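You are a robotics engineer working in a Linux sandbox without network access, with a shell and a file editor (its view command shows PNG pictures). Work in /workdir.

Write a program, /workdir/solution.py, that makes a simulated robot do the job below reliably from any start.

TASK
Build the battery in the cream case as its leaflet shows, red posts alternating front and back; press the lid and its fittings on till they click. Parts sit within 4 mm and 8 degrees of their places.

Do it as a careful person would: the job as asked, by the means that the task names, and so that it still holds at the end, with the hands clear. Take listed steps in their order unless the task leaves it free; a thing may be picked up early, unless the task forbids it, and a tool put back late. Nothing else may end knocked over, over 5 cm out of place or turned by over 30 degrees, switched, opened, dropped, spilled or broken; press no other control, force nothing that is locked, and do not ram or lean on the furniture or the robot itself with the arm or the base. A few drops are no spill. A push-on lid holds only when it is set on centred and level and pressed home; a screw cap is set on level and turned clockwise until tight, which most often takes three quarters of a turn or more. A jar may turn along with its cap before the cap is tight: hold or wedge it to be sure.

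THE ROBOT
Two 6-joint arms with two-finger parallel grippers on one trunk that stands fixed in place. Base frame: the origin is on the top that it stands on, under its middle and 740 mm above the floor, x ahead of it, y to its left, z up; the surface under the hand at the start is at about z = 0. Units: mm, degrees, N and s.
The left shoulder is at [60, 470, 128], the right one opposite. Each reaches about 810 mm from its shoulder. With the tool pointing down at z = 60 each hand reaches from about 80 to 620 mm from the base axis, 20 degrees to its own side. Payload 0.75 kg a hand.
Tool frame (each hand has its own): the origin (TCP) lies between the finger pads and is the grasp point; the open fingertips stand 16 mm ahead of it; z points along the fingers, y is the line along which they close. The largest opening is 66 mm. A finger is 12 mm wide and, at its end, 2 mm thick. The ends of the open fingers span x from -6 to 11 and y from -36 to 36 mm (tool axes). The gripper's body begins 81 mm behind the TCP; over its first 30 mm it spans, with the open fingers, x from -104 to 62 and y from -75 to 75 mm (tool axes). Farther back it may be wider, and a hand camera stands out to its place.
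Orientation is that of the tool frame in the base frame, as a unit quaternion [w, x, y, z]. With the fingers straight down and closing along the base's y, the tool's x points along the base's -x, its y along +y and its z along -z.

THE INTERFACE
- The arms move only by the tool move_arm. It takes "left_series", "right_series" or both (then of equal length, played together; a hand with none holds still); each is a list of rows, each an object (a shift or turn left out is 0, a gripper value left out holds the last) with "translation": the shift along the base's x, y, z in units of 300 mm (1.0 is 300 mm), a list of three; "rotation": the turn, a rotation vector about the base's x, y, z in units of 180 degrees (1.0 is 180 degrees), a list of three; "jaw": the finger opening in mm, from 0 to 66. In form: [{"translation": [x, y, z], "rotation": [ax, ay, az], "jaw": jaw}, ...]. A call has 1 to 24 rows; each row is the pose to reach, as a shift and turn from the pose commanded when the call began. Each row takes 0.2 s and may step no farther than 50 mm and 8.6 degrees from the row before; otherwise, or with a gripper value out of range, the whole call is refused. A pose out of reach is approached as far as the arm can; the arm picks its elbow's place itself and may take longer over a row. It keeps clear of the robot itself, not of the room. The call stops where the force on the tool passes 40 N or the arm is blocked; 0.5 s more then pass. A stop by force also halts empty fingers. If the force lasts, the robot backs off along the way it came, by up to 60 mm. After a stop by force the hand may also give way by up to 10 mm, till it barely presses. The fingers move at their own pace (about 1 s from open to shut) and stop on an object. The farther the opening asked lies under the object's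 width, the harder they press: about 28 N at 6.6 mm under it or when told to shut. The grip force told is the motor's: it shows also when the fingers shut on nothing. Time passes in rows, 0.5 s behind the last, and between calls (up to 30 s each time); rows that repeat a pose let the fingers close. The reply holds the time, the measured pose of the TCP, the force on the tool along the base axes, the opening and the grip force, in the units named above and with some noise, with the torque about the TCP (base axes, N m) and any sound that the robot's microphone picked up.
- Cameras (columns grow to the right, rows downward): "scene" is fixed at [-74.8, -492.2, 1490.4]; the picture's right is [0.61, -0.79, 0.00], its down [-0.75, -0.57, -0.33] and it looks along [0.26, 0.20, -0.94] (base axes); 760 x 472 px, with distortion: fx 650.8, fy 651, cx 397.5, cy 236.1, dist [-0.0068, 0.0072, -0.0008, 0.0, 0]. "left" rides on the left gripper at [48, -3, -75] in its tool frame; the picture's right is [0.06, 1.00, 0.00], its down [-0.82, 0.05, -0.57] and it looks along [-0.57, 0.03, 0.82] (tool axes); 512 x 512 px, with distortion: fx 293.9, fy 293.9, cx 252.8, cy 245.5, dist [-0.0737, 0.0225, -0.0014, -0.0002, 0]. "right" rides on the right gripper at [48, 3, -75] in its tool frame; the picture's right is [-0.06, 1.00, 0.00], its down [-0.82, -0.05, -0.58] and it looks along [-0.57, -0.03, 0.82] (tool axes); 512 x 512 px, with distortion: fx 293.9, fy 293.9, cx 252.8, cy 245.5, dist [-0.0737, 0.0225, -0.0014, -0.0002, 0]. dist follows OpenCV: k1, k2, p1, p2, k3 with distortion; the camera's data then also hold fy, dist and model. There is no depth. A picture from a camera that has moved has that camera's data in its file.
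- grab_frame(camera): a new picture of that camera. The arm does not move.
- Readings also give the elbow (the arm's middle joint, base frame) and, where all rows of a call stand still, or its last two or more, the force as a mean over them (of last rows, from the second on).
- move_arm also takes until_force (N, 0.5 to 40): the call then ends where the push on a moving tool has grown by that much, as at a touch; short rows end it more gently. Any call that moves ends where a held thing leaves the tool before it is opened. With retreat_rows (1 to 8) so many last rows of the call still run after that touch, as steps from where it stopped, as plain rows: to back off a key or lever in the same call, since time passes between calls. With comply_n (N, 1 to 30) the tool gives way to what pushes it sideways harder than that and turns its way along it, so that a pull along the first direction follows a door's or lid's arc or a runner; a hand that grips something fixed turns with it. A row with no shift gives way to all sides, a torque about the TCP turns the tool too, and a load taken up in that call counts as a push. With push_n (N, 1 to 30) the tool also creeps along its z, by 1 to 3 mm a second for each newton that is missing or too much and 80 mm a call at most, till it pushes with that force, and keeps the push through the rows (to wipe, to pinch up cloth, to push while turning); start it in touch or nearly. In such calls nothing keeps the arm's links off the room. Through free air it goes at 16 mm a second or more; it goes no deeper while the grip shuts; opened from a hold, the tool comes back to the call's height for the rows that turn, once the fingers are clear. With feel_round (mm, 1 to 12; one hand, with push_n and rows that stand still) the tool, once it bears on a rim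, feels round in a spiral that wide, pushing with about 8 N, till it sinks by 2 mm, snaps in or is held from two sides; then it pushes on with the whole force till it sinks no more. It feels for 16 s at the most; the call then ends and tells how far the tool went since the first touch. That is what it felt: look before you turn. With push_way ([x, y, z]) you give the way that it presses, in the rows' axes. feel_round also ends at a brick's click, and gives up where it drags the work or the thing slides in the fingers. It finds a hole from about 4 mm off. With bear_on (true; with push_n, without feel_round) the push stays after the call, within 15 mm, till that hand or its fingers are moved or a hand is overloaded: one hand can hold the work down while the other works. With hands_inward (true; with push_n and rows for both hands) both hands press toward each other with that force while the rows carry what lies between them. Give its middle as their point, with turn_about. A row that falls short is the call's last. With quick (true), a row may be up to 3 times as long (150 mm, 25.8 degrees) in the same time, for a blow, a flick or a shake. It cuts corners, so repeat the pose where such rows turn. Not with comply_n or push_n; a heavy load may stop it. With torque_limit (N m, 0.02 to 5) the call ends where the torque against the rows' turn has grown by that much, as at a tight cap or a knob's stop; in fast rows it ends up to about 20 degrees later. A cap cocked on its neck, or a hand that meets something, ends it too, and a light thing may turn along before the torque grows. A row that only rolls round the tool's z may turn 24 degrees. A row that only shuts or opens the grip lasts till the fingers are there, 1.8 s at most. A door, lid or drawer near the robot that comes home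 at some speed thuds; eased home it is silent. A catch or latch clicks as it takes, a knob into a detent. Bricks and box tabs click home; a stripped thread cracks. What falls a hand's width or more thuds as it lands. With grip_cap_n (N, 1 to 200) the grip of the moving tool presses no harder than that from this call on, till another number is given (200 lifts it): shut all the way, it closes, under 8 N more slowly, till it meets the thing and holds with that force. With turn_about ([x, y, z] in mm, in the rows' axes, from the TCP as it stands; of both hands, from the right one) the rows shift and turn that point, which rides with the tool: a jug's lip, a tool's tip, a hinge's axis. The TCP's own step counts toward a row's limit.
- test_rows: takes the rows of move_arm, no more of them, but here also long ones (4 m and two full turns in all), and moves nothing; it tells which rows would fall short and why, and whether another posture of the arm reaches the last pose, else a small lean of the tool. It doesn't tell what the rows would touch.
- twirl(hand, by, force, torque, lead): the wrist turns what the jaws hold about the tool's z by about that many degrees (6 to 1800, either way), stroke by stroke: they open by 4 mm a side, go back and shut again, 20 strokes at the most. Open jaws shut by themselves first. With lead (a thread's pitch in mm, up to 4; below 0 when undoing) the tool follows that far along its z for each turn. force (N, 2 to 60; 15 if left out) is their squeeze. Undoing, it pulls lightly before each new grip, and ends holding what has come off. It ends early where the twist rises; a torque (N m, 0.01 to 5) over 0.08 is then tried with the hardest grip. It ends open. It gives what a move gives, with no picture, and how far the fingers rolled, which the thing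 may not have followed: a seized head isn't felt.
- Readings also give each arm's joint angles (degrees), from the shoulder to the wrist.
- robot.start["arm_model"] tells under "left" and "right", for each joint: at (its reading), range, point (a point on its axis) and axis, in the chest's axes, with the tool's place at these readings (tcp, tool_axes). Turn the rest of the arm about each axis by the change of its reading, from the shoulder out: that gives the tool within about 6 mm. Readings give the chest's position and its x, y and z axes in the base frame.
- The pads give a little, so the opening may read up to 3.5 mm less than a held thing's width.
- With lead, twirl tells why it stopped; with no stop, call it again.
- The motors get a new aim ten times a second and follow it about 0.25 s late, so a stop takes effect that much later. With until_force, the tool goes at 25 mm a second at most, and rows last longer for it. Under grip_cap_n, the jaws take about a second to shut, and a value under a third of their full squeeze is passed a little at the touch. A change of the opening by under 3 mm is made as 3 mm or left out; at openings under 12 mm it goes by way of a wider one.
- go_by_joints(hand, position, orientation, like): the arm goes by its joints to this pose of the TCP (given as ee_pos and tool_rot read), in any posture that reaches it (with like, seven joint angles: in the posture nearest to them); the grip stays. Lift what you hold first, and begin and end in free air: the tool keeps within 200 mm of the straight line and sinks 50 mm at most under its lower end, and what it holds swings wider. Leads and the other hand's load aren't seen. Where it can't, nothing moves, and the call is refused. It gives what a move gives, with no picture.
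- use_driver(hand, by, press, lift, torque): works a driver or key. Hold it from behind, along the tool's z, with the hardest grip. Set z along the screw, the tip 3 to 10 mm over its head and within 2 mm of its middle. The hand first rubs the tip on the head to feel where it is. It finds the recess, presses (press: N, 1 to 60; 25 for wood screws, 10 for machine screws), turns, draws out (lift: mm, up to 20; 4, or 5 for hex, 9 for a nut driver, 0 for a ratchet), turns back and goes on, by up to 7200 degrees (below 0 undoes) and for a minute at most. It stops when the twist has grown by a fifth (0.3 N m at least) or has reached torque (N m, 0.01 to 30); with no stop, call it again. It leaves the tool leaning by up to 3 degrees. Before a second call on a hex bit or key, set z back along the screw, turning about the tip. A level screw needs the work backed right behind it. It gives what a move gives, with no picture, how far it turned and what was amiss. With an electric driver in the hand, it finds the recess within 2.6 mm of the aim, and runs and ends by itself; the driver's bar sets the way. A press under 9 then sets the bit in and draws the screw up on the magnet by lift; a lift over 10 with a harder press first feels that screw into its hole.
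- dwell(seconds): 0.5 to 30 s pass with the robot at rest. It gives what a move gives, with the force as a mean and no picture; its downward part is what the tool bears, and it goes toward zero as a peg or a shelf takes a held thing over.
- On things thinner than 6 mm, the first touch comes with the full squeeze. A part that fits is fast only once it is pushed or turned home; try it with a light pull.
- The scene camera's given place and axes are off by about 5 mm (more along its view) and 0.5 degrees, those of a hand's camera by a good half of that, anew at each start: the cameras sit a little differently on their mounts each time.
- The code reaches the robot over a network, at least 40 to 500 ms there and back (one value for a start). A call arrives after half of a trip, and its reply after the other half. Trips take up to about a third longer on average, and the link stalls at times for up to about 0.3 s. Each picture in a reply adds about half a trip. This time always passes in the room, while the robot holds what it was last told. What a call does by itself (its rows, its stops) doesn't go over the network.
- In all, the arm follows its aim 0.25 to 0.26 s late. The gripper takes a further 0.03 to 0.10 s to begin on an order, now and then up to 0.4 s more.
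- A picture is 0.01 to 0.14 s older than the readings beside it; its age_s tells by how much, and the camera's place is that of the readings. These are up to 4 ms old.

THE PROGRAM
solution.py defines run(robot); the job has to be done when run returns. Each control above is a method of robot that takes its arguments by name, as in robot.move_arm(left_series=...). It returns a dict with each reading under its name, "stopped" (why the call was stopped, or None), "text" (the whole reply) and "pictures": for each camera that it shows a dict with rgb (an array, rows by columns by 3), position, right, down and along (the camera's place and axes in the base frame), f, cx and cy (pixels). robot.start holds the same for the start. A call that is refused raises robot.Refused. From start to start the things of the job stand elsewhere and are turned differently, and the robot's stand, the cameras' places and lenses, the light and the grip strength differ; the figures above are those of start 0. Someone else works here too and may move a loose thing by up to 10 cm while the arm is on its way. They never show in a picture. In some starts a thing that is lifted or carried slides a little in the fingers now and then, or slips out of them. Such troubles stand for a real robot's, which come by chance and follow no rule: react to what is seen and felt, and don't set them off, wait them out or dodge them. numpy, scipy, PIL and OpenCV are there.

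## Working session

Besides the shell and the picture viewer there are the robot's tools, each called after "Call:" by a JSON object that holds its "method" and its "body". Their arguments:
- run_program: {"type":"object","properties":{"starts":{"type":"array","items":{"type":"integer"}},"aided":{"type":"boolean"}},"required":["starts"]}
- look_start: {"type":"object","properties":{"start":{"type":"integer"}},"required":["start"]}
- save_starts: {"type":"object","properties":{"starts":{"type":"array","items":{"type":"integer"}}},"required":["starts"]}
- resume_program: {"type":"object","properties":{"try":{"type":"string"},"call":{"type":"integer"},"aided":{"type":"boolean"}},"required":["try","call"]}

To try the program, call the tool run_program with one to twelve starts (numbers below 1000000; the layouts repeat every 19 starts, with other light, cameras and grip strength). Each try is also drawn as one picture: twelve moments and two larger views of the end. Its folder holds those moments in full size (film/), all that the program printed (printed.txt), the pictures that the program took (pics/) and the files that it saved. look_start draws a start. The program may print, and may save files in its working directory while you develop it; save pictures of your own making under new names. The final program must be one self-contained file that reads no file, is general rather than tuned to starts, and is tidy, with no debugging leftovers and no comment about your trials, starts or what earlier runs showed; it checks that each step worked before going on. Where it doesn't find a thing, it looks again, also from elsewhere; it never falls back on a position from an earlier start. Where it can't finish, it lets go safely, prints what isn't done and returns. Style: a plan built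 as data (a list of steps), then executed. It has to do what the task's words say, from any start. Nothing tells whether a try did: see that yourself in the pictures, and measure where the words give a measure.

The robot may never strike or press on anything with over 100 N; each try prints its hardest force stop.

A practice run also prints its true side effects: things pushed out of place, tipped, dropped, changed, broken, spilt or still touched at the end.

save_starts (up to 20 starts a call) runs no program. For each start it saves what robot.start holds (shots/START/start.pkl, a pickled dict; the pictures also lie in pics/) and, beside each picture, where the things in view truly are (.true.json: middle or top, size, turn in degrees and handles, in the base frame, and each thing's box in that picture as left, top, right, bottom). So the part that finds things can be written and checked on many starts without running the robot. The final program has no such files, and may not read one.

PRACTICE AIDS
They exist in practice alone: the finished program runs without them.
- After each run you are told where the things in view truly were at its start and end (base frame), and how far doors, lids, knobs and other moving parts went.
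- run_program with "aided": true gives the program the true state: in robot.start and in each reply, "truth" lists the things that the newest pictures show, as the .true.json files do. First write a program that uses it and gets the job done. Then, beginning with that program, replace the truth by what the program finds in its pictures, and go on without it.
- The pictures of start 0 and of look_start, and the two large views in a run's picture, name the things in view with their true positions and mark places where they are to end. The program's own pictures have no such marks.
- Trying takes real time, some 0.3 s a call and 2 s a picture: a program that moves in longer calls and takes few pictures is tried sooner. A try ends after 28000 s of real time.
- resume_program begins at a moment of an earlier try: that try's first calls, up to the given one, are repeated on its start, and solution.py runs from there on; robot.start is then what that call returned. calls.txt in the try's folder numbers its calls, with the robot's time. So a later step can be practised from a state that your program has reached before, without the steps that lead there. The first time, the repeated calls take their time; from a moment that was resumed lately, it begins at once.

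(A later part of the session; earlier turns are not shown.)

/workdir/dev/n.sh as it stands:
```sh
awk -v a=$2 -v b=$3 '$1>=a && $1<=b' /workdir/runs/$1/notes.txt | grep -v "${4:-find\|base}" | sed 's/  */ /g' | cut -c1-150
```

```bash
cd /workdir/dev; cat parts/p5_planning.py; cat k2.py k4.py q11.py
```

```text
# ---------------------------------------------------------------- grips and the room they need

UPRIGHT = np.eye(4)
PADS, TIPS = np.array([2.7, 0, 11]), np.array([2.7, 0, 16])


class Grip:
    """A way to hold a part: the turns of the hand, the place of the pads' middle, the fingertips' lowest height,
    the width held and how much wider the fingers open for it. The hand may lean along the part, roll across
    it and slide along it. All this is given for the part as it rests."""

    def __init__(self, yaws, pads, tips, width, extra, lean=40, rolls=(0,), slides=(0,), rest=UPRIGHT):
        self.width, self.opening, self.holds = width, min(width + extra, 66), []
        for lean, roll, slide, yaw in itertools.product(range(-lean, lean + 1, 10), rolls, slides, yaws):
            R = pointing(yaw, lean) @ rx(np.radians(roll))
            reach = (pads[2] - tips - abs(R[2, :2]) @ (5.75, self.opening / 2 + 2)) / -R[2, 2]
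            if reach > 2:
                cost = (lean / 20) ** 2 + abs(roll) / 7 + abs(slide) / 15
                self.holds.append((inv(rest) @ pose(R, np.add(pads, (slide, 0, 0)) - R @ (2.7, 0, 16 - reach)), cost))


class Kind:
    """A sort of part: its shape and colours, the turns that leave it alike, how it is held, a red mark that
    tells its ends apart, the poses other than standing in which it may come to rest (a small part is stood up by
    way of the first), and the moves that leave it looking much alike."""

    def __init__(self, shape, colours, turns, grips, spare_grips=(), load=0., mark=None, falls=(), twins=()):
        self.shape, self.colours, self.turns, self.mark, self.load = shape, colours, turns, mark, load
        self.grips, self.spare_grips, self.falls, self.twins = list(grips), list(spare_grips), list(falls), list(twins)
        self.points = shape.edge_points(np.array([0, 0, 1e3]))[::4, :3]
        self.middle = np.array([0, 0, self.points[:, 2].max() / 2])
        self.span = np.linalg.norm(self.points, axis=1).max()
        self.round, self.small = len(turns) > 2, self.span < 50


def lying(axis, degrees, height, middle):
    """A part turned over, with a point of its upright axis at a height above the table."""
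    R = axis(np.radians(degrees))
    return pose(R, (0, 0, height) - R @ (0, 0, middle))


def round_kind(shape, colours, width, height, pads, tips):
    turns, side, flip = range(0, 360, 30), lying(ry, 90, width / 2, height / 2), lying(rx, 180, height, 0)
    spare = [*(Grip(turns, (0, 0, z), z - 7, width, 9, 50) for z in {pads, min(pads, 16)}),
             Grip((0, 180), (pads - height / 2, 0, width / 2), 1.8, width, 13, 50, slides=(0, .4 * height - .8 * pads), rest=side)]
    return Kind(shape, colours, turns, [Grip(turns, (0, 0, pads), tips, width, 13)], spare, falls=[side, flip], twins=[flip])


def towing_grip(sides, yaws, leans, width, extra):
    """A grip from the side round a pack's posts, or round one of them."""
    grip = Grip((), (), 0, width, extra)
    for side, yaw, lean, way in itertools.product(sides, yaws, leans, (-1, 1)):
        R, z = pointing(yaw, way * lean), 97 if side else np.interp(lean, (75, 120), (87, 99))
        grip.holds.append((pose(R, (0, side * POST_Y, z) - R @ PADS), abs(side) + abs(R[1, 2]) + ((lean - 80) / 30) ** 2))
    return grip


TOWING = [towing_grip((0,), (0, 180), range(45, 121, 15), 58, 8), towing_grip((-1, 1), range(0, 360, 20), (55, 75, 92), 8, 16)]
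METAL = ('lead', 'dark')
ON_EDGE = lying(rx, 90, 8.5, 5)
STRIP_FALLS = [lying(ry, 90, 39, 10), lying(rx, 90, 9, 10), lying(rx, -90, 9, 10), lying(rx, 180, 10, 10)]
KINDS = {
    'case': Kind(case_shape(), METAL + ('cream', 'blue', 'red'), (0,), [], twins=[place(x) for x in (-28, 28, -56, 56)]),
    'lid': Kind(lid_shape(), ('blue', 'dark', 'red'), (0,), [Grip((0, 180), (-4, 9, 34.5), 29.5, 26, 12, 20)],
                load=.4, mark=(-70, -POST_Y - 11.5, 27)),
    'pack': Kind(pack_shape(), METAL + ('red', 'cream'), (0,), [Grip((0, 180), (0, 0, 85), 79.5, 58, 8, 20)],
                 [Grip((0, 180), (0, 0, 60), 49, 23, 22, 50, slides=(-24, 0, 24), rest=place(yaw=90)), Grip((0, 180), (0, 0, 85), 78, 58, 8)],
                 load=1., mark=(0, -POST_Y, 81),
                 falls=[lying(axis, side * tilt, height, 52) for side in (-1, 1)
                        for axis, tilt, height in ((ry, 90, 13), (ry, 79, 24), (ry, 58, 38), (ry, 30, 51), (rx, 90, 37))]),
    'strip': Kind(strip_shape(), ('yellow',), (0, 180), [Grip((0, 180), (0, 0, 15.5), 10.5, 18, 13)],
                  [Grip((0, 180), (0, 0, 15), 9, 18, 9, slides=(-25, 0, 25)),
                   Grip((0, 180), (0, 0, 14), 2.5, 21, 9, 20, (-28, 28), (-25, 0, 25)),
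                   *(Grip((0, 180), (-28, 0, 9), 2, width, 13, 50, rest=rest) for width, rest in zip((20, 20, 18), STRIP_FALLS[1:]))],
                  falls=STRIP_FALLS),
    'link': Kind(link_shape(), METAL, (0, 180), [Grip((0, 180), (0, 0, 7), 2.5, 17, 13)],
                 [Grip((90, 270), (0, 0, 7), 2.5, 46, 11), Grip((0, 180), (0, 0, 7.5), 2.5, 17, 8, slides=(-14, 0, 14)),
                  Grip((0, 180), (0, 0, 9), 2, 18, 8, 20, (-14, 14), (-14, 0, 14)), Grip((0, 180), (0, 0, 10), 5, 10, 13, 20, rest=ON_EDGE),
                  Grip((90, 270), (0, -3.5, 8.5), 2.3, 46, 11, 50, rest=ON_EDGE)],
                 falls=[ON_EDGE], twins=[ON_EDGE]),
    'pillar': round_kind(pillar_shape(), METAL, 15, 40, 29, 21),
    'eye': round_kind(eye_shape(), ('green',), 16.6, 20, 13, 9),
    'red cap': round_kind(cap_shape((.35, -.67, -.65), 11.8), ('red',), 24, 23, 16, 9),
    'black cap': round_kind(cap_shape(-BRIGHT, 12), METAL, 24, 23, 16, 9),
}

# The gripper's rail, motor, cameras and wrist as boxes in the tool's frame.
HAND_BODY = [((-18, -75, -100), (20, 75, -70)), ((-35, -40, -105), (35, 40, -90)), ((42, -9, -95), (62, 9, -73)),
             ((-112, -25, -140), (-60, 25, -93)), ((-40, -30, -215), (25, 30, -105))]


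@functools.lru_cache(64)
def hand_points(width):
    """Points on the gripper, each with the room it is to keep."""
    points = []
    for z in (16, 11, 6, 0, -8, -17, -27, -38, -50, -62):
        x0, x1, y0, y1 = (np.interp(-z, -np.array(FINGER)[:, 0], column) for column in np.array(FINGER)[:, 1:].T)
        points += [(x, side * (width / 2 + y), z, np.interp(-z, (-16, 20), (1, 3)))
                   for side in (-1, 1) for x in np.linspace(x0, x1, 3 if z > -20 else 4) for y in (y0, y1)]
    for low, high in HAND_BODY:
        axes = [np.linspace(a, b, int((b - a) / 22) + 2) for a, b in zip(low, high)]
        grid = np.stack(np.meshgrid(*axes), -1).reshape(-1, 3)
        points += [(*p, 7) for p in grid[((grid == low) | (grid == high)).any(1)]]
    return np.array(points)


OPEN_HAND = hand_points(66)
RAIL = np.array([(x, y, z) for x in (-18, 20) for y in range(-75, 76, 15) for z in (-100, -70)])


def from_trunk(T):
    """How far the fingers and their rail keep from where the robot surely would not let them go, round its
    shoulders and its mast and from 32 mm above the table on. Up to 24 mm from there it may refuse too."""
    fingers = [(2.7, y, 16 - max(32 - apply(T, TIPS)[2], 0)) for y in (-18, 18)]
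    points = apply(T, np.vstack([RAIL, fingers]))[:, :2]
    return min(np.hypot(*(points - (x, y)).T).min() - radius for x, y, radius in ((60, -470, 103), (60, 470, 103), (0, 0, 62)))


def room(points, T, obstacles):
    """What is left at each point, moved by T, of the room it is to keep; 20 mm count as plenty."""
    world = apply(T, points[:, :3])
    low, high = world.min(0) - 30, world.max(0) + 30
    left = np.full(len(points), 20.)
    for shape, where, span in obstacles:
        if (where[:3, 3] > low - span).all() and (where[:3, 3] < high + span).all():
            near = np.linalg.norm(world - where[:3, 3], axis=1) < span + 30
            if near.any():
                left[near] = np.minimum(left[near], shape.distance(apply(inv(where), world[near])) - points[near, 3])
    return left


def strain(arm, T):
    """0 for an easy posture, growing toward the ends of the joints' ranges, and infinite beyond them."""
    q = arm.model.joints(T)
    spare = np.degrees(np.minimum(q - LOWEST, HIGHEST - q))
    if spare.min() < 0 or arm.elbow_room(q) < 5 or apart(arm.model.tool(q), T)[0] > 1:
        return np.inf
    return ((1 - spare / (10, 10, 25, 10, 15, 12)).clip(0) ** 2).sum() * 3


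def tipped(T, tilt=0., lift=14.):
    """The pose of a fallen pack once it has been tipped up over its lower edge to that tilt, and lifted."""
    side = np.sign(T[2, 0])
    R, edge = rz(np.arctan2(-T[0, 1], T[1, 1])) @ ry(-side * np.radians(tilt)), (-11.5 * side, 0, 0)
    return pose(R, apply(T, edge) - R @ edge + (0, 0, lift - 36 * abs(T[2, 1])))


def backed(T, gap):
    """The pose drawn back from what it grips: as nearly straight up as the fingers' faces and the trunk allow."""
    up = (0, 0, 1) - T[2, 1] * T[:3, 1]
    way = max((way / way[2] for way in (up, up - T[:3, 2], up - 4 * T[:3, 2]) if way is up or way[2] > .5 * np.linalg.norm(way)),
              key=lambda way: min(from_trunk(shifted(T, *35 * way)), 24))
    return shifted(T, *gap * way)
from lab import *
import lab
def ck(run,i):
    n,F=pickle.load(open('/workdir/runs/%s/ck%02d.pkl'%(run,i),'rb')); lab.Arm.allows=lambda s,p:True; return n,F
if __name__=='__main__':
    i=int(sys.argv[2]); n,F=ck(sys.argv[1],i)
    for p in F.bench.loose(PLAN[i].kind):
        print(n,p.lost,tw(p.T))
        for pl in (F.plan_for_seat,F.plan_relay,F.plan_push):
            t=time.time(); r=pl(p,PLAN[i]); print('  ',pl.__name__,r and [np.r_[a[:3,3],tilt_of(a),from_trunk(a)] if isinstance(a,np.ndarray) else (a.arm.hand,round(a.cost,1)) for a in getattr(r,'args',[0,r])[1:]],round(time.time()-t,1))
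from lab import *
import lab
lab.Arm.allows=lambda s,p:True
def end(run): return pickle.load(open('/workdir/runs/%s/ckend.pkl'%run,'rb'))[1]
def why(F,arm,T,w,part):
    q=arm.model.joints(T); H=hand_points(w); obs=F.bench.obstacles(part); names=['table','wall','leaf']+[p.kind for p in F.bench.known(part)]
    r=[room(H,T,[o]) for o in obs]; i=int(np.argmin([x.min() for x in r]))
    return np.degrees(q).round(),'strain %.1f %.1f'%(strain(arm,T),strain(arm,shifted(T,z=35))),names[i],r[i].min().round(1),H[r[i].argmin(),:3].round(),'trunk %.0f'%from_trunk(T)
if __name__=='__main__':
    F=end('025_start15'); p=F.bench.loose('pack')[0]; arm=F.bench.left; print(tw(p.T)); k=KINDS['pack']
    G=F.grips(arm,p,k.grips+k.spare_grips); print(len(G))
    for pl in G:
        T=p.T@pl.hold; top,up,lo=F.way_in(arm,T,F.travel_height('pack',inv(pl.hold)))
        print(pl.grip.width,tilt_of(T).round(),*why(F,arm,T,pl.grip.opening,p),F.can_go(arm,T,pl.grip.opening,'pack',inv(pl.hold),F.bench.obstacles(p)),top[:3,3].round(),strain(arm,top),len(F.landings(arm,p,inv(pl.hold),68)))
    print([(q.kind,q.T[:2,3].round()) for q in F.bench.known(p) if np.linalg.norm(q.T[:3,3]-p.T[:3,3])<200])
    F=end('025_start11'); p=F.bench.loose('pack')[0]; print(tw(p.T),apply(p.T,(0,0,98)))
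    for arm in (F.bench.right,F.bench.left):
        for hold,c in k.grips[0].holds[4:6]:
            U=tipped_up(p.T)@hold; print(arm.hand,'U',*why(F,arm,U,68,p))
            for lean in (0,-30,30):
                R=U[:3,:3]@ry(np.radians(lean)); print('   ',lean,*why(F,arm,pose(R,apply(p.T,(0,0,98.5))-R@PADS),68,p))
    F=end('025_start6'); p=F.bench.loose('link')[0]; r=F.plan_push(p,PLAN[10]); print(tw(p.T),tw(F.bench.fixtures[1][1]),r and [(a[:3,3],from_trunk(a)) for a in r.args[1:]])
    print([ (i,r['text'][-60:]) for i,(n,k,r) in enumerate(load('/workdir/runs/025_start6/log.pkl')) if n=='test_rows' and i>570][:4])
from k4 import *
from k6 import show
def allows(s,path):
    for q in path:
        T=forward(s.hand,q)
        if from_trunk(T)<11: return False
    return True
lab.Arm.allows=allows
F=end('037_start42'); p=F.bench.loose('pillar')[0]; print(tw(p.T))
G=F.takings(p); print(len(G),[(round(g.cost,1),round(from_trunk(p.T@g.hold)),round(tilt_of(g.hold))) for g in G[:12]])
t=time.time(); r=F.plan_relay(p,PLAN[12]); print(show(r),time.time()-t)
if r:
    pl=r.args[1]; T=p.T@pl.hold; print(apply(T,PADS),tilt_of(T),[(round(from_trunk(forward('right',pl.arm.model.joints(backed(T,g))))),backed(T,g)[:3,3].round().tolist()) for g in (0,10,20,35)])
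    F.held,F.plan,F.in_hand=p,pl,inv(pl.hold)
    for ih in (0,25,-25,80):
        F.in_hand=pose(ry(np.radians(ih)),PADS)@pose(p=-PADS)@inv(pl.hold); t=time.time(); print(ih,tw(F.free_landing([r.args[2]])),tw(F.free_landing(())),time.time()-t)
```

```bash
cd /workdir/dev; cat parts/p6_bench.py parts/p6a_find.py
```

```text
# ---------------------------------------------------------------- what lies on the bench

class Part:
    """A thing of the job: its pose, unless it is lost, and what it is fitted to."""

    def __init__(self, kind):
        self.kind, self.T, self.lost = kind, None, True
        self.on, self.seat = None, None
        self.tried = []

    @property
    def shape(self):
        return KINDS[self.kind].shape

    @property
    def solid(self):
        return self.shape, self.T, KINDS[self.kind].span

    @property
    def on_face(self):
        return self.kind == 'pack' and abs(self.T[2, 0]) > .37

    @property
    def middle(self):
        return apply(self.T, KINDS[self.kind].middle)


class Bench:
    """The two arms and all that is known to stand on the bench."""

    def __init__(self, robot, kinds):
        self.left, self.right = Arm(robot, 'left'), Arm(robot, 'right')
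        self.parts = [Part(kind) for kind in ['case'] + kinds]
        self.case, self.lid = self.parts[0], self.parts[1 + kinds.index('lid')]
        self.tape, self.spots, self.strays = np.inf, np.zeros((0, 3)), []
        self.enclose(place(y=self.right.wall), [(-900, 900, 520)])

    def other(self, arm):
        return self.left if arm is self.right else self.right

    def loose(self, kind=None):
        return [part for part in self.parts if part.on is None and kind in (None, part.kind)]

    def base(self, step):
        return self.lid if step.on == 'lid' else self.case

    def known(self, but=None):
        return [part for part in self.parts if not part.lost and part is not but]

    def enclose(self, wall, boards):
        """Notes what is fixed: the table, the robot's mast and feet, the wall, and the leaflets, which lean back."""
        table, side, leaflets, lean = Shape(), Shape(), Shape(), np.radians(24)
        table.box(-900, 900, -900, 900, -100, 0)
        table.cylinder(0, 0, 55, 0, 600)
        for x, y, _ in SHOULDER.values():
            table.cylinder(x, y, 100, 0, 20)
            table.cylinder(x, y, 70, 0, 170)
        side.box(-900, 900, -300, 0, 0, 900)
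        for y0, y1, x in boards:
            leaflets.box(x * np.cos(lean), x + 200, y0, y1, 0, x * np.sin(lean) + 330)
        self.fixtures = [(table, np.eye(4), 2e3), (side, wall, 2e3), (leaflets, pose(ry(lean)), 2e3)]
        self.right.wall = apply(wall, [(-100, 0, 0), (60, 0, 0)])[:, 1].max()

    def measure(self, chart):
        """Takes from a chart of the whole bench where the mat ends, the tape that bounds this workplace, and bare spots."""
        seen = chart.count(COLOURS, 0) + .01
        mat = cv2.morphologyEx(np.uint8(chart.count(('mat',), 0) / seen > .2), cv2.MORPH_OPEN, np.ones((4, 4)))
        x, y = chart.floor[0, :, 0], chart.floor[:, 0, 1]
        ends = y[mat.argmax(0)]
        near, far = (np.median(ends[abs(x - at) < 80]) for at in (260, 440))
        slope = np.clip((far - near) / 180, -.08, .08)
        feet = np.maximum(x[-1 - mat[:, ::-1].argmax(1)], 500)
        feet = cv2.morphologyEx(cv2.medianBlur(np.float32(feet), 5), cv2.MORPH_CLOSE, np.ones((91, 1)))
        feet = feet.ravel()[:len(y) // 10 * 10].reshape(-1, 10).min(1) // 6 * 6
        cuts = np.r_[0, np.nonzero(np.diff(feet))[0] + 1, len(feet)]
        self.enclose(place(260, near, 0, np.degrees(slope)), [(y[10 * i], y[10 * j - 1] + 2, feet[i]) for i, j in zip(cuts, cuts[1:])])
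        stripe = (chart.count(('yellow',), 0) / seen > .5).mean(1) * (y > 100)
        self.tape = y[stripe.argmax()] if stripe.max() > .15 else np.inf
        for part in self.known():
            if abs(part.T[2, 3]) < 3:
                mat |= chart.covered([part.solid], 24 if part in (self.case, self.lid) else 12)
        clear = np.minimum(cv2.distanceTransform(mat, cv2.DIST_L2, 3) * chart.CELL, x + 20)
        self.spots = np.dstack([chart.floor[..., :2], clear])[::8, ::8].reshape(-1, 3)

    def note_strays(self, chart):
        """Takes from a chart the small things of the next workplace that stand near a fallen pack."""
        fallen = [part.solid for part in self.known() if part.on_face]
        own = np.any([chart.covered([part.solid for part in self.known()], 2, height) for height in (10, 22, 34, 46)], 0)
        free = chart.covered(fallen, 110) & ~own & (chart.floor[..., 1] > self.tape + 12)
        self.strays = chart.strays(free) if free.any() else []

    def is_bare(self, points):
        """Whether there is only mat, or a known part, under all of these points."""
        return (np.linalg.norm(points[:, None, :2] - self.spots[:, :2], axis=2) < self.spots[:, 2]).any(1).all()

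    def obstacles(self, but=None):
        return self.fixtures + [part.solid for part in self.known(but)] + self.strays

    def is_taken(self, kind, T, but=None):
        """Whether a part at T would lie within another."""
        core = apply(T, KINDS[kind].middle + .6 * (KINDS[kind].points - KINDS[kind].middle))
        return any((other.shape.distance(apply(inv(other.T), core)) < 0).mean() > .15 for other in self.known(but))

    def neighbours(self, T, views, but=None):
        """The parts that may hide a thing at T in these views."""
        eyes = np.array([view.T[:3, 3] for view in views])
        rays = (eyes[:, None] + np.linspace(.4, 1, 8)[:, None] * (T[:3, 3] - eyes)[:, None]).reshape(-1, 3)
        return [(other.shape, other.T) for other in self.known(but) if np.linalg.norm((rays - other.T[:3, 3])[:, :2], axis=1).min() < 110]

    def put(self, part, T):
        """Notes a part's pose, and that of all that is fitted to it."""
        part.T, part.lost = twist(untwist(T)), False
        for other in self.parts:
            if other.on is part:
                self.put(other, part.T @ other.seat)

    def lose(self, part):
        part.lost = True
        for other in self.parts:
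            if other.on is part:
                self.lose(other)

    def fit(self, part, T, views, mm, good=.5):
        """The part's best pose within about that many millimetres of T."""
        kind, fallen = KINDS[part.kind], tilt_of(T) > 20
        height, rock = (mm, .7 * mm) if part.kind == 'pack' else (.3, 2) if fallen else (.6, .5)
        world = carried(spread((mm, mm, height), (rock, rock, 1.5 * mm)), pose(T[:3, :3].T, kind.middle))
        free = np.diag([1, 1, 1, 1, 1, not kind.round])
        others = self.neighbours(T, views, part)
        fit = locate(views, part.shape, T, free @ world @ free + spread(.01, .01), others, good + .15 * fallen,
                     widths=(6, 4, 3, 2, 1.5, 1, 1)[2 * (mm < 4):])
        if part.kind == 'pack' and tilt_of(fit.T) < 6:
            level = place(*apply(fit.T, (0, 0, 85)) - (0, 0, 85), yaw_of(fit.T))
            level = refine(views, part.shape, level, spread(2, (.3, .3, 2)), others)
            return level if level.score > fit.score - .05 else fit
        return fit

    def likeness(self, part, T, views):
        """The share of a part's edges that is found at T in pictures from afar, which need not quite agree."""
        fits = [refine([view], part.shape, T, spread(1.5, .01), self.neighbours(T, views, part), widths=(2, 1.5, 1)) for view in views]
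        return sum(fit.score * fit.count for fit in fits) / max(sum(fit.count for fit in fits), 150)

    def confirm(self, part, views, mm):
        """Notes where exactly these pictures show a part; the last of them has to show it by itself.
        False where its place is out of their sight."""
        kind, fit = KINDS[part.kind], self.fit(part, part.T, views, mm)
        if fit.count < 15:
            return False
        if kind.small and (fit.score < .5 or len(part.tried) > 1):
            poses = [place(*apply(fit.T, kind.middle)[:2], 0, yaw) @ rest for rest in [UPRIGHT] + kind.falls
                     for yaw in range(0, 360, 360 if kind.round and abs(rest[2, 2]) > .9 else 30)]
            other = max((self.fit(part, T, views, 4, -1) for T in poses if T[:3, 2] @ fit.T[:3, 2] < .5), key=lambda other: other.evidence)
            note('  otherwise', part.kind, round(fit.score, 2), fit.count, round(other.score, 2), other.count, round(tilt_of(other.T)))
            if other.score > .55 and other.evidence > fit.evidence + .12 * other.count:
                self.put(part, other.T)
                raise Trouble('the %s has fallen over' % part.kind)
        last = refine(views[-1:], part.shape, fit.T, spread(.7, .1), self.neighbours(fit.T, views, part), widths=(1.5, 1))
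        note('confirm', part.kind, round(fit.score, 2), fit.count, round(last.score, 2), last.count, tw(inv(part.T) @ fit.T))
        if fit.score < (.38 if mm > 2 else .3) or (last.count > 30 and last.score < .28):
            self.lose(part)
            raise Trouble('the %s is not where it was' % part.kind)
        self.put(part, fit.T)
        return True


# ---------------------------------------------------------------- finding things in pictures

def level_grid(x0, x1, y0, y1, z, cell):
    """Points of a level plane; rows run along y, columns along x."""
    x, y = np.meshgrid(np.arange(x0, x1, cell), np.arange(y0, y1, cell))
    return np.stack([x, y, 0 * x + z], -1).astype(np.float32)


def rim_template(yaw, scale, cell):
    half = int(104 / cell)
    x, y, _ = np.moveaxis(level_grid(-half * cell, (half + 1) * cell, -half * cell, (half + 1) * cell, 0, cell) @ rz(np.radians(yaw)), -1, 0) / scale
    across = np.minimum(abs(abs(x)[..., None] - (0, 28, 56, 84)).min(2), abs(abs(y) - 39.5))
    outside = np.maximum(abs(x) - 84, abs(y) - 39.5).clip(0)
    lines = np.exp(-.5 * (np.maximum(across, outside) / 3) ** 2)
    near = outside < 8
    lines = (lines - lines[near].mean()) * near
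    return (lines / abs(lines).sum()).astype(np.float32)


def find_case(view, cell=2.5):
    """The open case in one picture, by the bright lines of its rim; either end may be taken for +."""
    x, y, _ = view.on_level([(253, 140)], 92)[0]
    grid = level_grid(x - 260, x + 260, y - 260, y + 260, 92, cell)
    pixels = view.pixels(grid)
    white = np.log(sample(cv2.GaussianBlur(view.rgb.min(2), (0, 0), .8), pixels) + 20)
    ridges = cv2.morphologyEx(white, cv2.MORPH_TOPHAT, cv2.getStructuringElement(cv2.MORPH_ELLIPSE, (5, 5)))
    ridges = (ridges / (ridges + .15) * view.shows(pixels)).astype(np.float32)
    peaks = []
    for yaw in range(0, 180, 4):
        for scale in (.95, 1, 1.05):
            match = cv2.filter2D(ridges, -1, rim_template(yaw, scale, cell), borderType=cv2.BORDER_CONSTANT)
            peaks.append((match.max(), match.argmax(), yaw, scale))
    best, tried = Fit(np.eye(4), None, 0, 0), []
    doubt = carried(spread((2.5, 2.5, 6), (3, 3, 1.5)), place(z=92))
    for _, index, yaw, scale in sorted(peaks, reverse=True):
        rim = view.T[:3, 3] + (grid.reshape(-1, 3)[index] - view.T[:3, 3]) / scale
        if best.score > .7 or len(tried) == 4:
            break
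        if all(np.linalg.norm(rim - other) > 14 for other in tried):
            tried.append(rim)
            fit = locate([view], KINDS['case'].shape, place(*rim - (0, 0, 92), yaw), doubt, good=.72)
            for fit in [fit] + [refine([view], KINDS['case'].shape, fit.T @ place(x), doubt) for x in (-28, 28)]:
                best = fit if fit.evidence > best.evidence and fit.count > 150 else best
    return best


def sight_case(view, guess):
    """The open case near a guess or anywhere else in the picture. A fit that is off by one cell also looks fair."""
    shape, doubt = KINDS['case'].shape, carried(spread(3, 1.2), place(z=92))
    fit = locate([view], shape, guess, doubt, good=.7, searches=1)
    fit = max([fit] + [refine([view], shape, fit.T @ place(x), doubt) for x in (-28, 28)], key=lambda fit: fit.evidence)
    if fit.score < .78:
        fit = max(fit, find_case(view), key=lambda fit: fit.evidence)
    return fit if fit.T[:3, 0] @ guess[:3, 0] > 0 else Fit(fit.T @ place(yaw=180), fit.covariance, fit.score, fit.count)


def label_side(views, T):
    """Above 0 where the case's blue label and red + are on the side -y of T, below 0 where they are on the other."""
    def patch(xs, zs):
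        return np.array([(x, -40.8, z) for x in xs for z in zs])
    patches = patch(range(-40, 41, 5), (24, 30, 36, 57)), patch((-76, -62), (60, 74)), patch(range(-40, 41, 10), (64, 84))
    evidence = 0
    for way, face in ((1, T), (-1, T @ place(yaw=180))):
        found = []
        for view in views:
            eye, pixels = apply(inv(face), view.T[:3, 3]), [view.pixels(apply(face, points)) for points in patches]
            if -eye[1] - 41 > .2 * np.linalg.norm(eye) and view.shows(np.vstack(pixels)).all():
                label, plus, plain = (np.log(sample(view.rgb, at) + 10).mean(0) for at in pixels)
                found.append((label - plain) @ BLUE + (plus - plain) @ RED)
        if found:
            evidence += way * (max(found) - .18)
    return evidence


# Each colour as its lead in green and in blue over the mat's, in logarithms of the camera's values.
SHADES = {'mat': [(0, 0)], 'wood': [(-.05, -.5), (-.03, -.25)], 'cream': [(-.04, -.045)], 'lead': [(-.065, .055)], 'dark': [],
          'red': [(-.46, -.72), (-.3, -.42)], 'yellow': [(.3, -.85), (.17, -.55)], 'blue': [(-.11, .62), (-.1, .42)],
          'green': [(.3, .13), (.19, .08)]}
COLOURS = list(SHADES)


def chroma(view):
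    logs = np.log(cv2.GaussianBlur(view.rgb.astype(np.float32), (0, 0), 1.) + 4)
    return logs @ np.float32([GREEN, BLUE, BRIGHT * .577]).T


def mat_colour(views):
    """The commonest colour of the bench, in the pictures of one camera."""
    grid, found = level_grid(100, 500, -560, 400, 0, 8).reshape(-1, 3), []
    for view in views:
        pixels = view.pixels(grid)
        found.append(sample(chroma(view), pixels)[view.shows(pixels), :2])
    counts, green, blue = np.histogram2d(*np.vstack(found).T, bins=120, range=((-.3, .3), (-.3, .3)))
    i, j = np.unravel_index(cv2.GaussianBlur(counts, (0, 0), 2).argmax(), counts.shape)
    return np.array([green[i], blue[j]]) + .0025


def colour_labels(view, mat):
    """The index in COLOURS of each pixel; one more than the last where the fingers are."""
    values = chroma(view) - np.float32([*mat, 0])
    shades = [(index, shade) for index, name in enumerate(COLOURS) for shade in SHADES[name]]
    nearest = np.argmin([(values[..., 0] - g) ** 2 + (values[..., 1] - b) ** 2 for _, (g, b) in shades], 0)
    labels = np.uint8([index for index, _ in shades])[nearest]
    light = values[..., 2]
    usual = np.percentile(light[view.masked == 0], 65)
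    labels[(light < usual - 1.25) & np.isin(labels, [COLOURS.index(name) for name in ('mat', 'cream', 'lead')])] = COLOURS.index('dark')
    labels[view.masked > 0] = len(COLOURS)
    return labels


class Chart:
    """For each cell of the space over the bench, how many pictures show which colour along a ray through it.
    A cell within a part shows that part's colour from everywhere; one through which the mat is seen is empty."""

    CELL, LAYER = 2., 6.

    def __init__(self, views, mats, x0=-40, x1=640, y0=-760, y1=420):
        self.views, self.origin = views, np.array([x0, y0, self.LAYER / 2])
        blocks = level_grid(x0 + 1.5 * self.CELL, x1, y0 + 1.5 * self.CELL, y1, 0, 4 * self.CELL)
        self.votes = np.zeros((19, 4 * blocks.shape[0], 4 * blocks.shape[1], len(COLOURS)), np.uint8)
        self.floor = level_grid(x0, x0 + self.CELL * self.votes.shape[2], y0, y0 + self.CELL * self.votes.shape[1], 0, self.CELL)
        one_hot = np.eye(len(COLOURS) + 1, len(COLOURS), dtype=np.uint8)
        for view in views:
            if view.labels is None:
                view.labels = colour_labels(view, mats[view.hand])
            near = np.linalg.norm(blocks - view.T[:3, 3], axis=2) < 540
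            left, top, wide, high = cv2.boundingRect(near.astype(np.uint8))
            window = blocks[top:top + high, left:left + wide]
            for layer, votes in enumerate(self.votes if wide else ()):
                pixels = view.pixels(window + (0, 0, (layer + .5) * self.LAYER)).clip(-500, 1000).astype(np.float32)
                seen = cv2.remap(view.labels, cv2.resize(pixels, None, fx=4, fy=4), None, cv2.INTER_NEAREST, borderValue=len(COLOURS))
                votes[4 * top:4 * (top + high), 4 * left:4 * (left + wide)] += one_hot.take(seen, 0)

    def count(self, colours, layers=slice(None)):
        return sum(self.votes[layers, ..., COLOURS.index(name)] for name in colours)

    def share(self, colours):
        """How surely each cell is filled with one of these colours, from 0 to 1."""
        pro, ground = self.count(colours).astype(np.float32), self.count(('mat', 'wood'))
        return pro / (.7 * pro + 1.2 * ground + .3 * self.count(COLOURS) + .4)

    def cells(self, x, y, z):
        return tuple(np.round((value - origin) / step).astype(int).clip(0, size - 1) for value, origin, step, size
                     in zip((z, y, x), self.origin[::-1], (self.LAYER, self.CELL, self.CELL), self.votes.shape))

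    def covered(self, things, margin, height=10):
        """The floor's cells over which, at a height, these things lie within a margin."""
        mask = np.zeros(self.floor.shape[:2], bool)
        for shape, T, span in things:
            near = np.linalg.norm(self.floor - T[:3, 3], axis=2) < span + margin
            mask[near] |= shape.distance(apply(inv(T), self.floor[near] + (0, 0, height))) < margin
        return mask

    def strays(self, free):
        """Small things of any colour that stand on the free floor, as obstacles."""
        found = []
        for share, layer in itertools.product(map(self.share, (METAL, ['red'], ['cream'], ['yellow'])), (2, 4)):
            radius = cv2.distanceTransform(cv2.medianBlur(np.uint8((share[layer] > .8) & free), 3), cv2.DIST_L2, 5) * self.CELL
            while radius.max() > 7:
                cell, shape = np.unravel_index(radius.argmax(), radius.shape), Shape()
                shape.cylinder(0, 0, radius[cell] - 2.5, 0, (layer + 1) * self.LAYER)
                found.append((shape, pose(p=self.floor[cell]), radius[cell] + 30))
                radius[np.linalg.norm(self.floor - self.floor[cell], axis=2) < radius[cell]] = 0
        return found

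    def candidates(self, kind, rest, free):
        """The poses on the free floor, best first, in which a part resting so would fill cells of its colours,
        with others around."""
        rng, span = np.random.default_rng(0), np.abs(apply(rest, kind.points)).max(0) + 14
        points = rng.uniform(-1, 1, (9000, 3)) * span
        points[:, 2] = (abs(points[:, 2]) // self.LAYER + .5) * self.LAYER
        points = points[(points[:, 2] > rest[2, 3] * (rest[2, 2] > .9)) & (points[:, 2] < 112)]
        depth = kind.shape.distance(apply(inv(rest), points))
        inside, around = points[(depth < -1) & (depth > -9)], points[(depth > 3) & (depth < 11)]
        share, red = self.share(kind.colours) * free, self.share(('red',))

        def merit(spots, samples):
            def mean(volume, points):
                c, s = np.cos(np.radians(spots[:, 2:])), np.sin(np.radians(spots[:, 2:]))
                x, y, z = points.T
                return volume[self.cells(spots[:, :1] + c * x - s * y, spots[:, 1:2] + s * x + c * y, z)].mean(1)
            mark = 0 if kind.mark is None else .4 * (mean(red, apply(rest, kind.mark + np.outer((-5, 0, 5), (1, 0, 0)))) - .5)
            return mean(share, inside[:samples]) - mean(share, around[:samples]) + mark

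        stride = 1 + int(span[:2].max() / 45)
        level = share[self.cells(0, 0, apply(rest, kind.middle)[2])[0]]
        rows, columns = np.nonzero(((level > .45) & (cv2.blur(level, (int(span[:2].max() * 1.2),) * 2) < level - .12))[::stride, ::stride])
        seeds = np.c_[columns, rows] * stride * self.CELL + self.origin[:2]
        period = 1 if kind.round and rest[2, 2] ** 2 > .9 else 360 // len(kind.turns) if rest[2, 2] > .9 else 360
        yaws = np.arange(0, period, 9)
        scores = np.array([merit(np.c_[seeds, np.full(len(seeds), yaw)], 60) for yaw in yaws])
        while True:
            scores[:, ~free[rows * stride, columns * stride]] = -1
            if not scores.size or scores.max() < .2:
                return
            turn, seed = np.unravel_index(scores.argmax(), scores.shape)
            first = spot = np.r_[seeds[seed], yaws[turn]]
            for scatter in (1, 1, .5, .25):
                spots = spot + rng.standard_normal((120, 3)) * scatter * (2 * stride, 2 * stride, 8 * (period > 1))
                values = merit(spots, 400)
                spot = spots[np.argsort(-values)[:5]].mean(0)
            yield values.max(), place(spot[0], spot[1], 0, spot[2]) @ rest
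            for x, y, yaw in (first, spot):
                alike = abs((yaws - yaw + period / 2) % period - period / 2) < 30
                scores[np.ix_(alike, np.hypot(*(seeds - (x, y)).T) < .55 * span[:2].min())] = -1

    def best_views(self, kind, T, count=6, within=1500):
        """The nearest pictures that hold most of a part."""
        points = apply(T, kind.points[::3])
        ranks = [np.linalg.norm(view.T[:3, 3] - points.mean(0)) / (view.shows(view.pixels(points)).mean() + .01) ** 2 for view in self.views]
        return [self.views[i] for i in np.argsort(ranks)[:count][::-1] if ranks[i] < within]
```

```bash
cd /workdir/dev; ./n.sh 040_start45 725 870 | cut -c1-200 | head -70; cat show.py
```

```text
 727 993 held 0.31 -> 0.61 [ 0.24 0.25 3.4 -1.18 -3.51 -0.67]
 727 993 landing False [ 376. -328. 0. -0. -0. -90.]
 730 1001 landing False [ 376. -328. 0. -0. -0. -90.]
 737 1010 otherwise strip 0.43 122 0.79 118 177
 737 1010 TROUBLE vent strip at the + end the strip has fallen over
 737 1010 relay strip [ 582.59 -295.02 -0.77 -0.08 0.25 -0.48] right 21 146 [ 440. -328. 0. 0. 0. 90.]
 740 1019 otherwise strip 0.4 54 0.63 54 180
 740 1019 TROUBLE vent strip at the + end the strip has fallen over
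 740 1019 relay strip [ 377.78 -330.03 19.98 -127.27 -124.46 4.27] right 18 40 [ 360. -370. 39. -69.28 69.28 69.28]
 744 1036 otherwise strip 0.83 48 0.84 37 0
 744 1036 confirm strip 0.83 48 0.83 48 [ 5.28 2.12 -0.21 0.42 0.83 0.33]
 746 1039 otherwise strip 0.55 137 0.76 133 0
 746 1039 TROUBLE vent strip at the + end the strip has fallen over
 747 1043 direct [ 379.75 -327.14 -1.59 -0.22 0.12 88.64] 0.1 180
 750 1045 otherwise strip 0.8 87 0.77 87 179
 750 1045 confirm strip 0.8 87 0.8 87 [-2.24 0.34 -0.14 -0. -0. -0.18]
 752 1048 otherwise strip 0.8 172 0.72 165 177
 752 1048 confirm strip 0.8 172 0.76 85 [-0.1 0. -0.22 0.01 -0.26 0.03]
 758 1054 otherwise strip 0.7 83 0.43 101 90
 758 1054 confirm strip 0.7 83 0.67 83 [ 0.58 0.15 -0.46 -0. -0.29 0.15]
 761 1059 held 0.72 -> 0.81 [ 0.13 0.17 -0.32 -0.1 -0.58 -0.04]
 765 1064 see 0.74 [-0.14 0.21 4.79 0.07 0.05 0.06]
 767 1067 held 0.69 -> 0.78 [-0.15 -0.02 -0.11 -0. -0.01 0.04]
 767 1067 see 0.78 [-0.84 -0.6 1.78 0.16 0.38 -0.33]
 769 1071 see 0.74 [-0.2 -0.34 5. -0.04 -0.06 -0.25]
 770 1072 sunk 5.7 [0.4, -0.1, 3.0]
 772 1073 lowered 0.82 [ 0.41 -0.24 -0.67 -0.13 -0.23 0.13] [4.8, 9.3, 3.4] None
 773 1075 press 12 [0.7, 1.1, 14.3] [ 0.27 0.35 0.57 0.06 -0.07 0.06] 2
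 774 1076 press 19 [-1.2, -1.0, 19.2] [-0.1 -0.09 0.71 -0.16 0.01 -0. ] 2
 775 1078 press 25 [0.6, 0.9, 26.5] [-0.1 0.1 0.1 0. -0. -0. ] 2
 776 1079 press 29 [2.3, 5.9, 34.4] [-0. 0. 0.1 -0. -0. -0. ] 2
 777 1080 press 32 [2.7, 5.7, 34.4] [0. 0. 0. 0. 0. 0.] 2
 778 1081 press 35 [-2.6, -2.7, 31.1] [0. 0. 0. 0. 0. 0.] 2
 783 1086 inspect 0.83 87 [ 0.1 0. -1.02 0. 0.16 0.19]
 783 1086 STEP 16 vent strip at the - end cpu 119
 783 1086 TROUBLE vent strip at the - end no strip can be gripped where it lies
 863 1160 TROUBLE vent strip at the - end no strip can be gripped where it lies
 865 1170 END cpu 126
"""show.py RUN call call ... : pictures with the believed parts drawn"""
from lab import *
from rec import load as _l
def views(run):
    L=load('/workdir/runs/'+run+'/log.pkl'); R=load('/workdir/runs/'+run+'/views.pkl') if 0 else []
    with open('/workdir/runs/'+run+'/views.pkl','rb') as f:
        while True:
            try: R.append(pickle.load(f))
            except Exception: break
    first=[i for i,(n,k,r) in enumerate(L) if n=='grab_frame' and k['camera']!='scene'][0]; off=R[0][0]-first; out={}
    for n,h,T,eye,w,m,parts in R:
        r=L[n-off][2]; p=r['pictures'][h]; v=View(p,T); v.mask_fingers(eye,w,m); v.hand=h; v.parts=parts; v.truth=r.get('truth'); v.eye=eye; v.picture=p; out[n]=v
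    return out
if __name__=='__main__':
    V=views(sys.argv[1]); ims=[]; k=float(os.environ.get('K',1)); plain=os.environ.get('PLAIN')
    for c in map(int,sys.argv[2:]):
        n=min(V,key=lambda n:abs(n-c)); v=V[n]
        items=[(KINDS[kd].shape,T) for kd,T,lost,on,held in v.parts if T is not None and not lost and np.linalg.norm(T[:3,3]-v.T[:3,3])<420]
        im=draw(v,items,k,crop=False) if items and not plain else cv2.resize(np.array(v.rgb),None,fx=k,fy=k)
        im=np.ascontiguousarray(im); cv2.putText(im,str(n),(5,20),0,.7,(255,0,0),2); ims.append(im)
    per=int(os.environ.get('PER',3)); save(vcat([hcat(ims[i:i+per]) for i in range(0,len(ims),per)]))
```

```bash
cd /workdir/dev; ./n.sh 040_start45 705 738 | cut -c1-200 | head -70; timeout 200 python3 show.py 040_start45 713 716 722 727 730 737 ; ls ../runs/040_start45
```

```text
 705 960 sunk 2.2 [-2.9, -5.2, 5.6]
 707 961 lowered 0.61 [ 0.04 -0.09 4.59 -0.37 -0.69 -0.12] [-0.2, -1.1, 16.2] None
 708 963 press 12 [-1.0, -1.4, 13.0] [ 0.02 0.18 0.49 0.03 -0.01 0.02] 1
 709 964 press 19 [0.6, 1.8, 20.5] [ 0.15 -0.03 0.7 -0. -0. -0.11] 1
 710 965 press 25 [-0.6, 0.2, 19.9] [-0.14 -0.2 3.88 -0.48 0.31 -0.01] 2
 715 970 inspect 0.83 38 [-0.09 0. 0.11 -0.02 -0. -0. ]
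 715 970 STEP 15 vent strip at the + end cpu 88
 715 970 relay strip [ 188.16 -121.39 -0.15 -0.06 -0.25 100.42] right 21 152 [ 376. -328. 0. -0. -0. -90.]
 718 978 confirm strip 0.55 126 0.55 126 [ 0.79 0.12 -0.19 0.08 -0.03 -0. ]
 720 980 otherwise strip 0.45 252 0.3 249 178
 720 980 confirm strip 0.45 252 0.49 126 [ 0.05 -0.12 -0.73 0.12 0.2 -0.01]
 724 987 otherwise strip 0.44 126 0.14 46 91
 724 987 confirm strip 0.44 126 0.44 126 [ 0.26 0.65 -0.42 0.19 -0.03 -0.37]
 727 993 held 0.31 -> 0.61 [ 0.24 0.25 3.4 -1.18 -3.51 -0.67]
 727 993 landing False [ 376. -328. 0. -0. -0. -90.]
 730 1001 landing False [ 376. -328. 0. -0. -0. -90.]
 737 1010 otherwise strip 0.43 122 0.79 118 177
 737 1010 TROUBLE vent strip at the + end the strip has fallen over
 737 1010 relay strip [ 582.59 -295.02 -0.77 -0.08 0.25 -0.48] right 21 146 [ 440. -328. 0. 0. 0. 90.]
calls.txt
ck00.pkl
ck01.pkl
ck02.pkl
ck03.pkl
ck04.pkl
ck05.pkl
ck06.pkl
ck07.pkl
ck08.pkl
ck09.pkl
ck10.pkl
ck11.pkl
ck12.pkl
ck13.pkl
ck14.pkl
ck15.pkl
ck16.pkl
ckend.pkl
film
film.png
log.pkl
notes.txt
pics
printed.txt
rgb00.bin
rgb01.bin
rgb02.bin
rgb03.bin
rgb04.bin
rgb05.bin
rgb06.bin
rgb07.bin
solution.py
views.pkl
```

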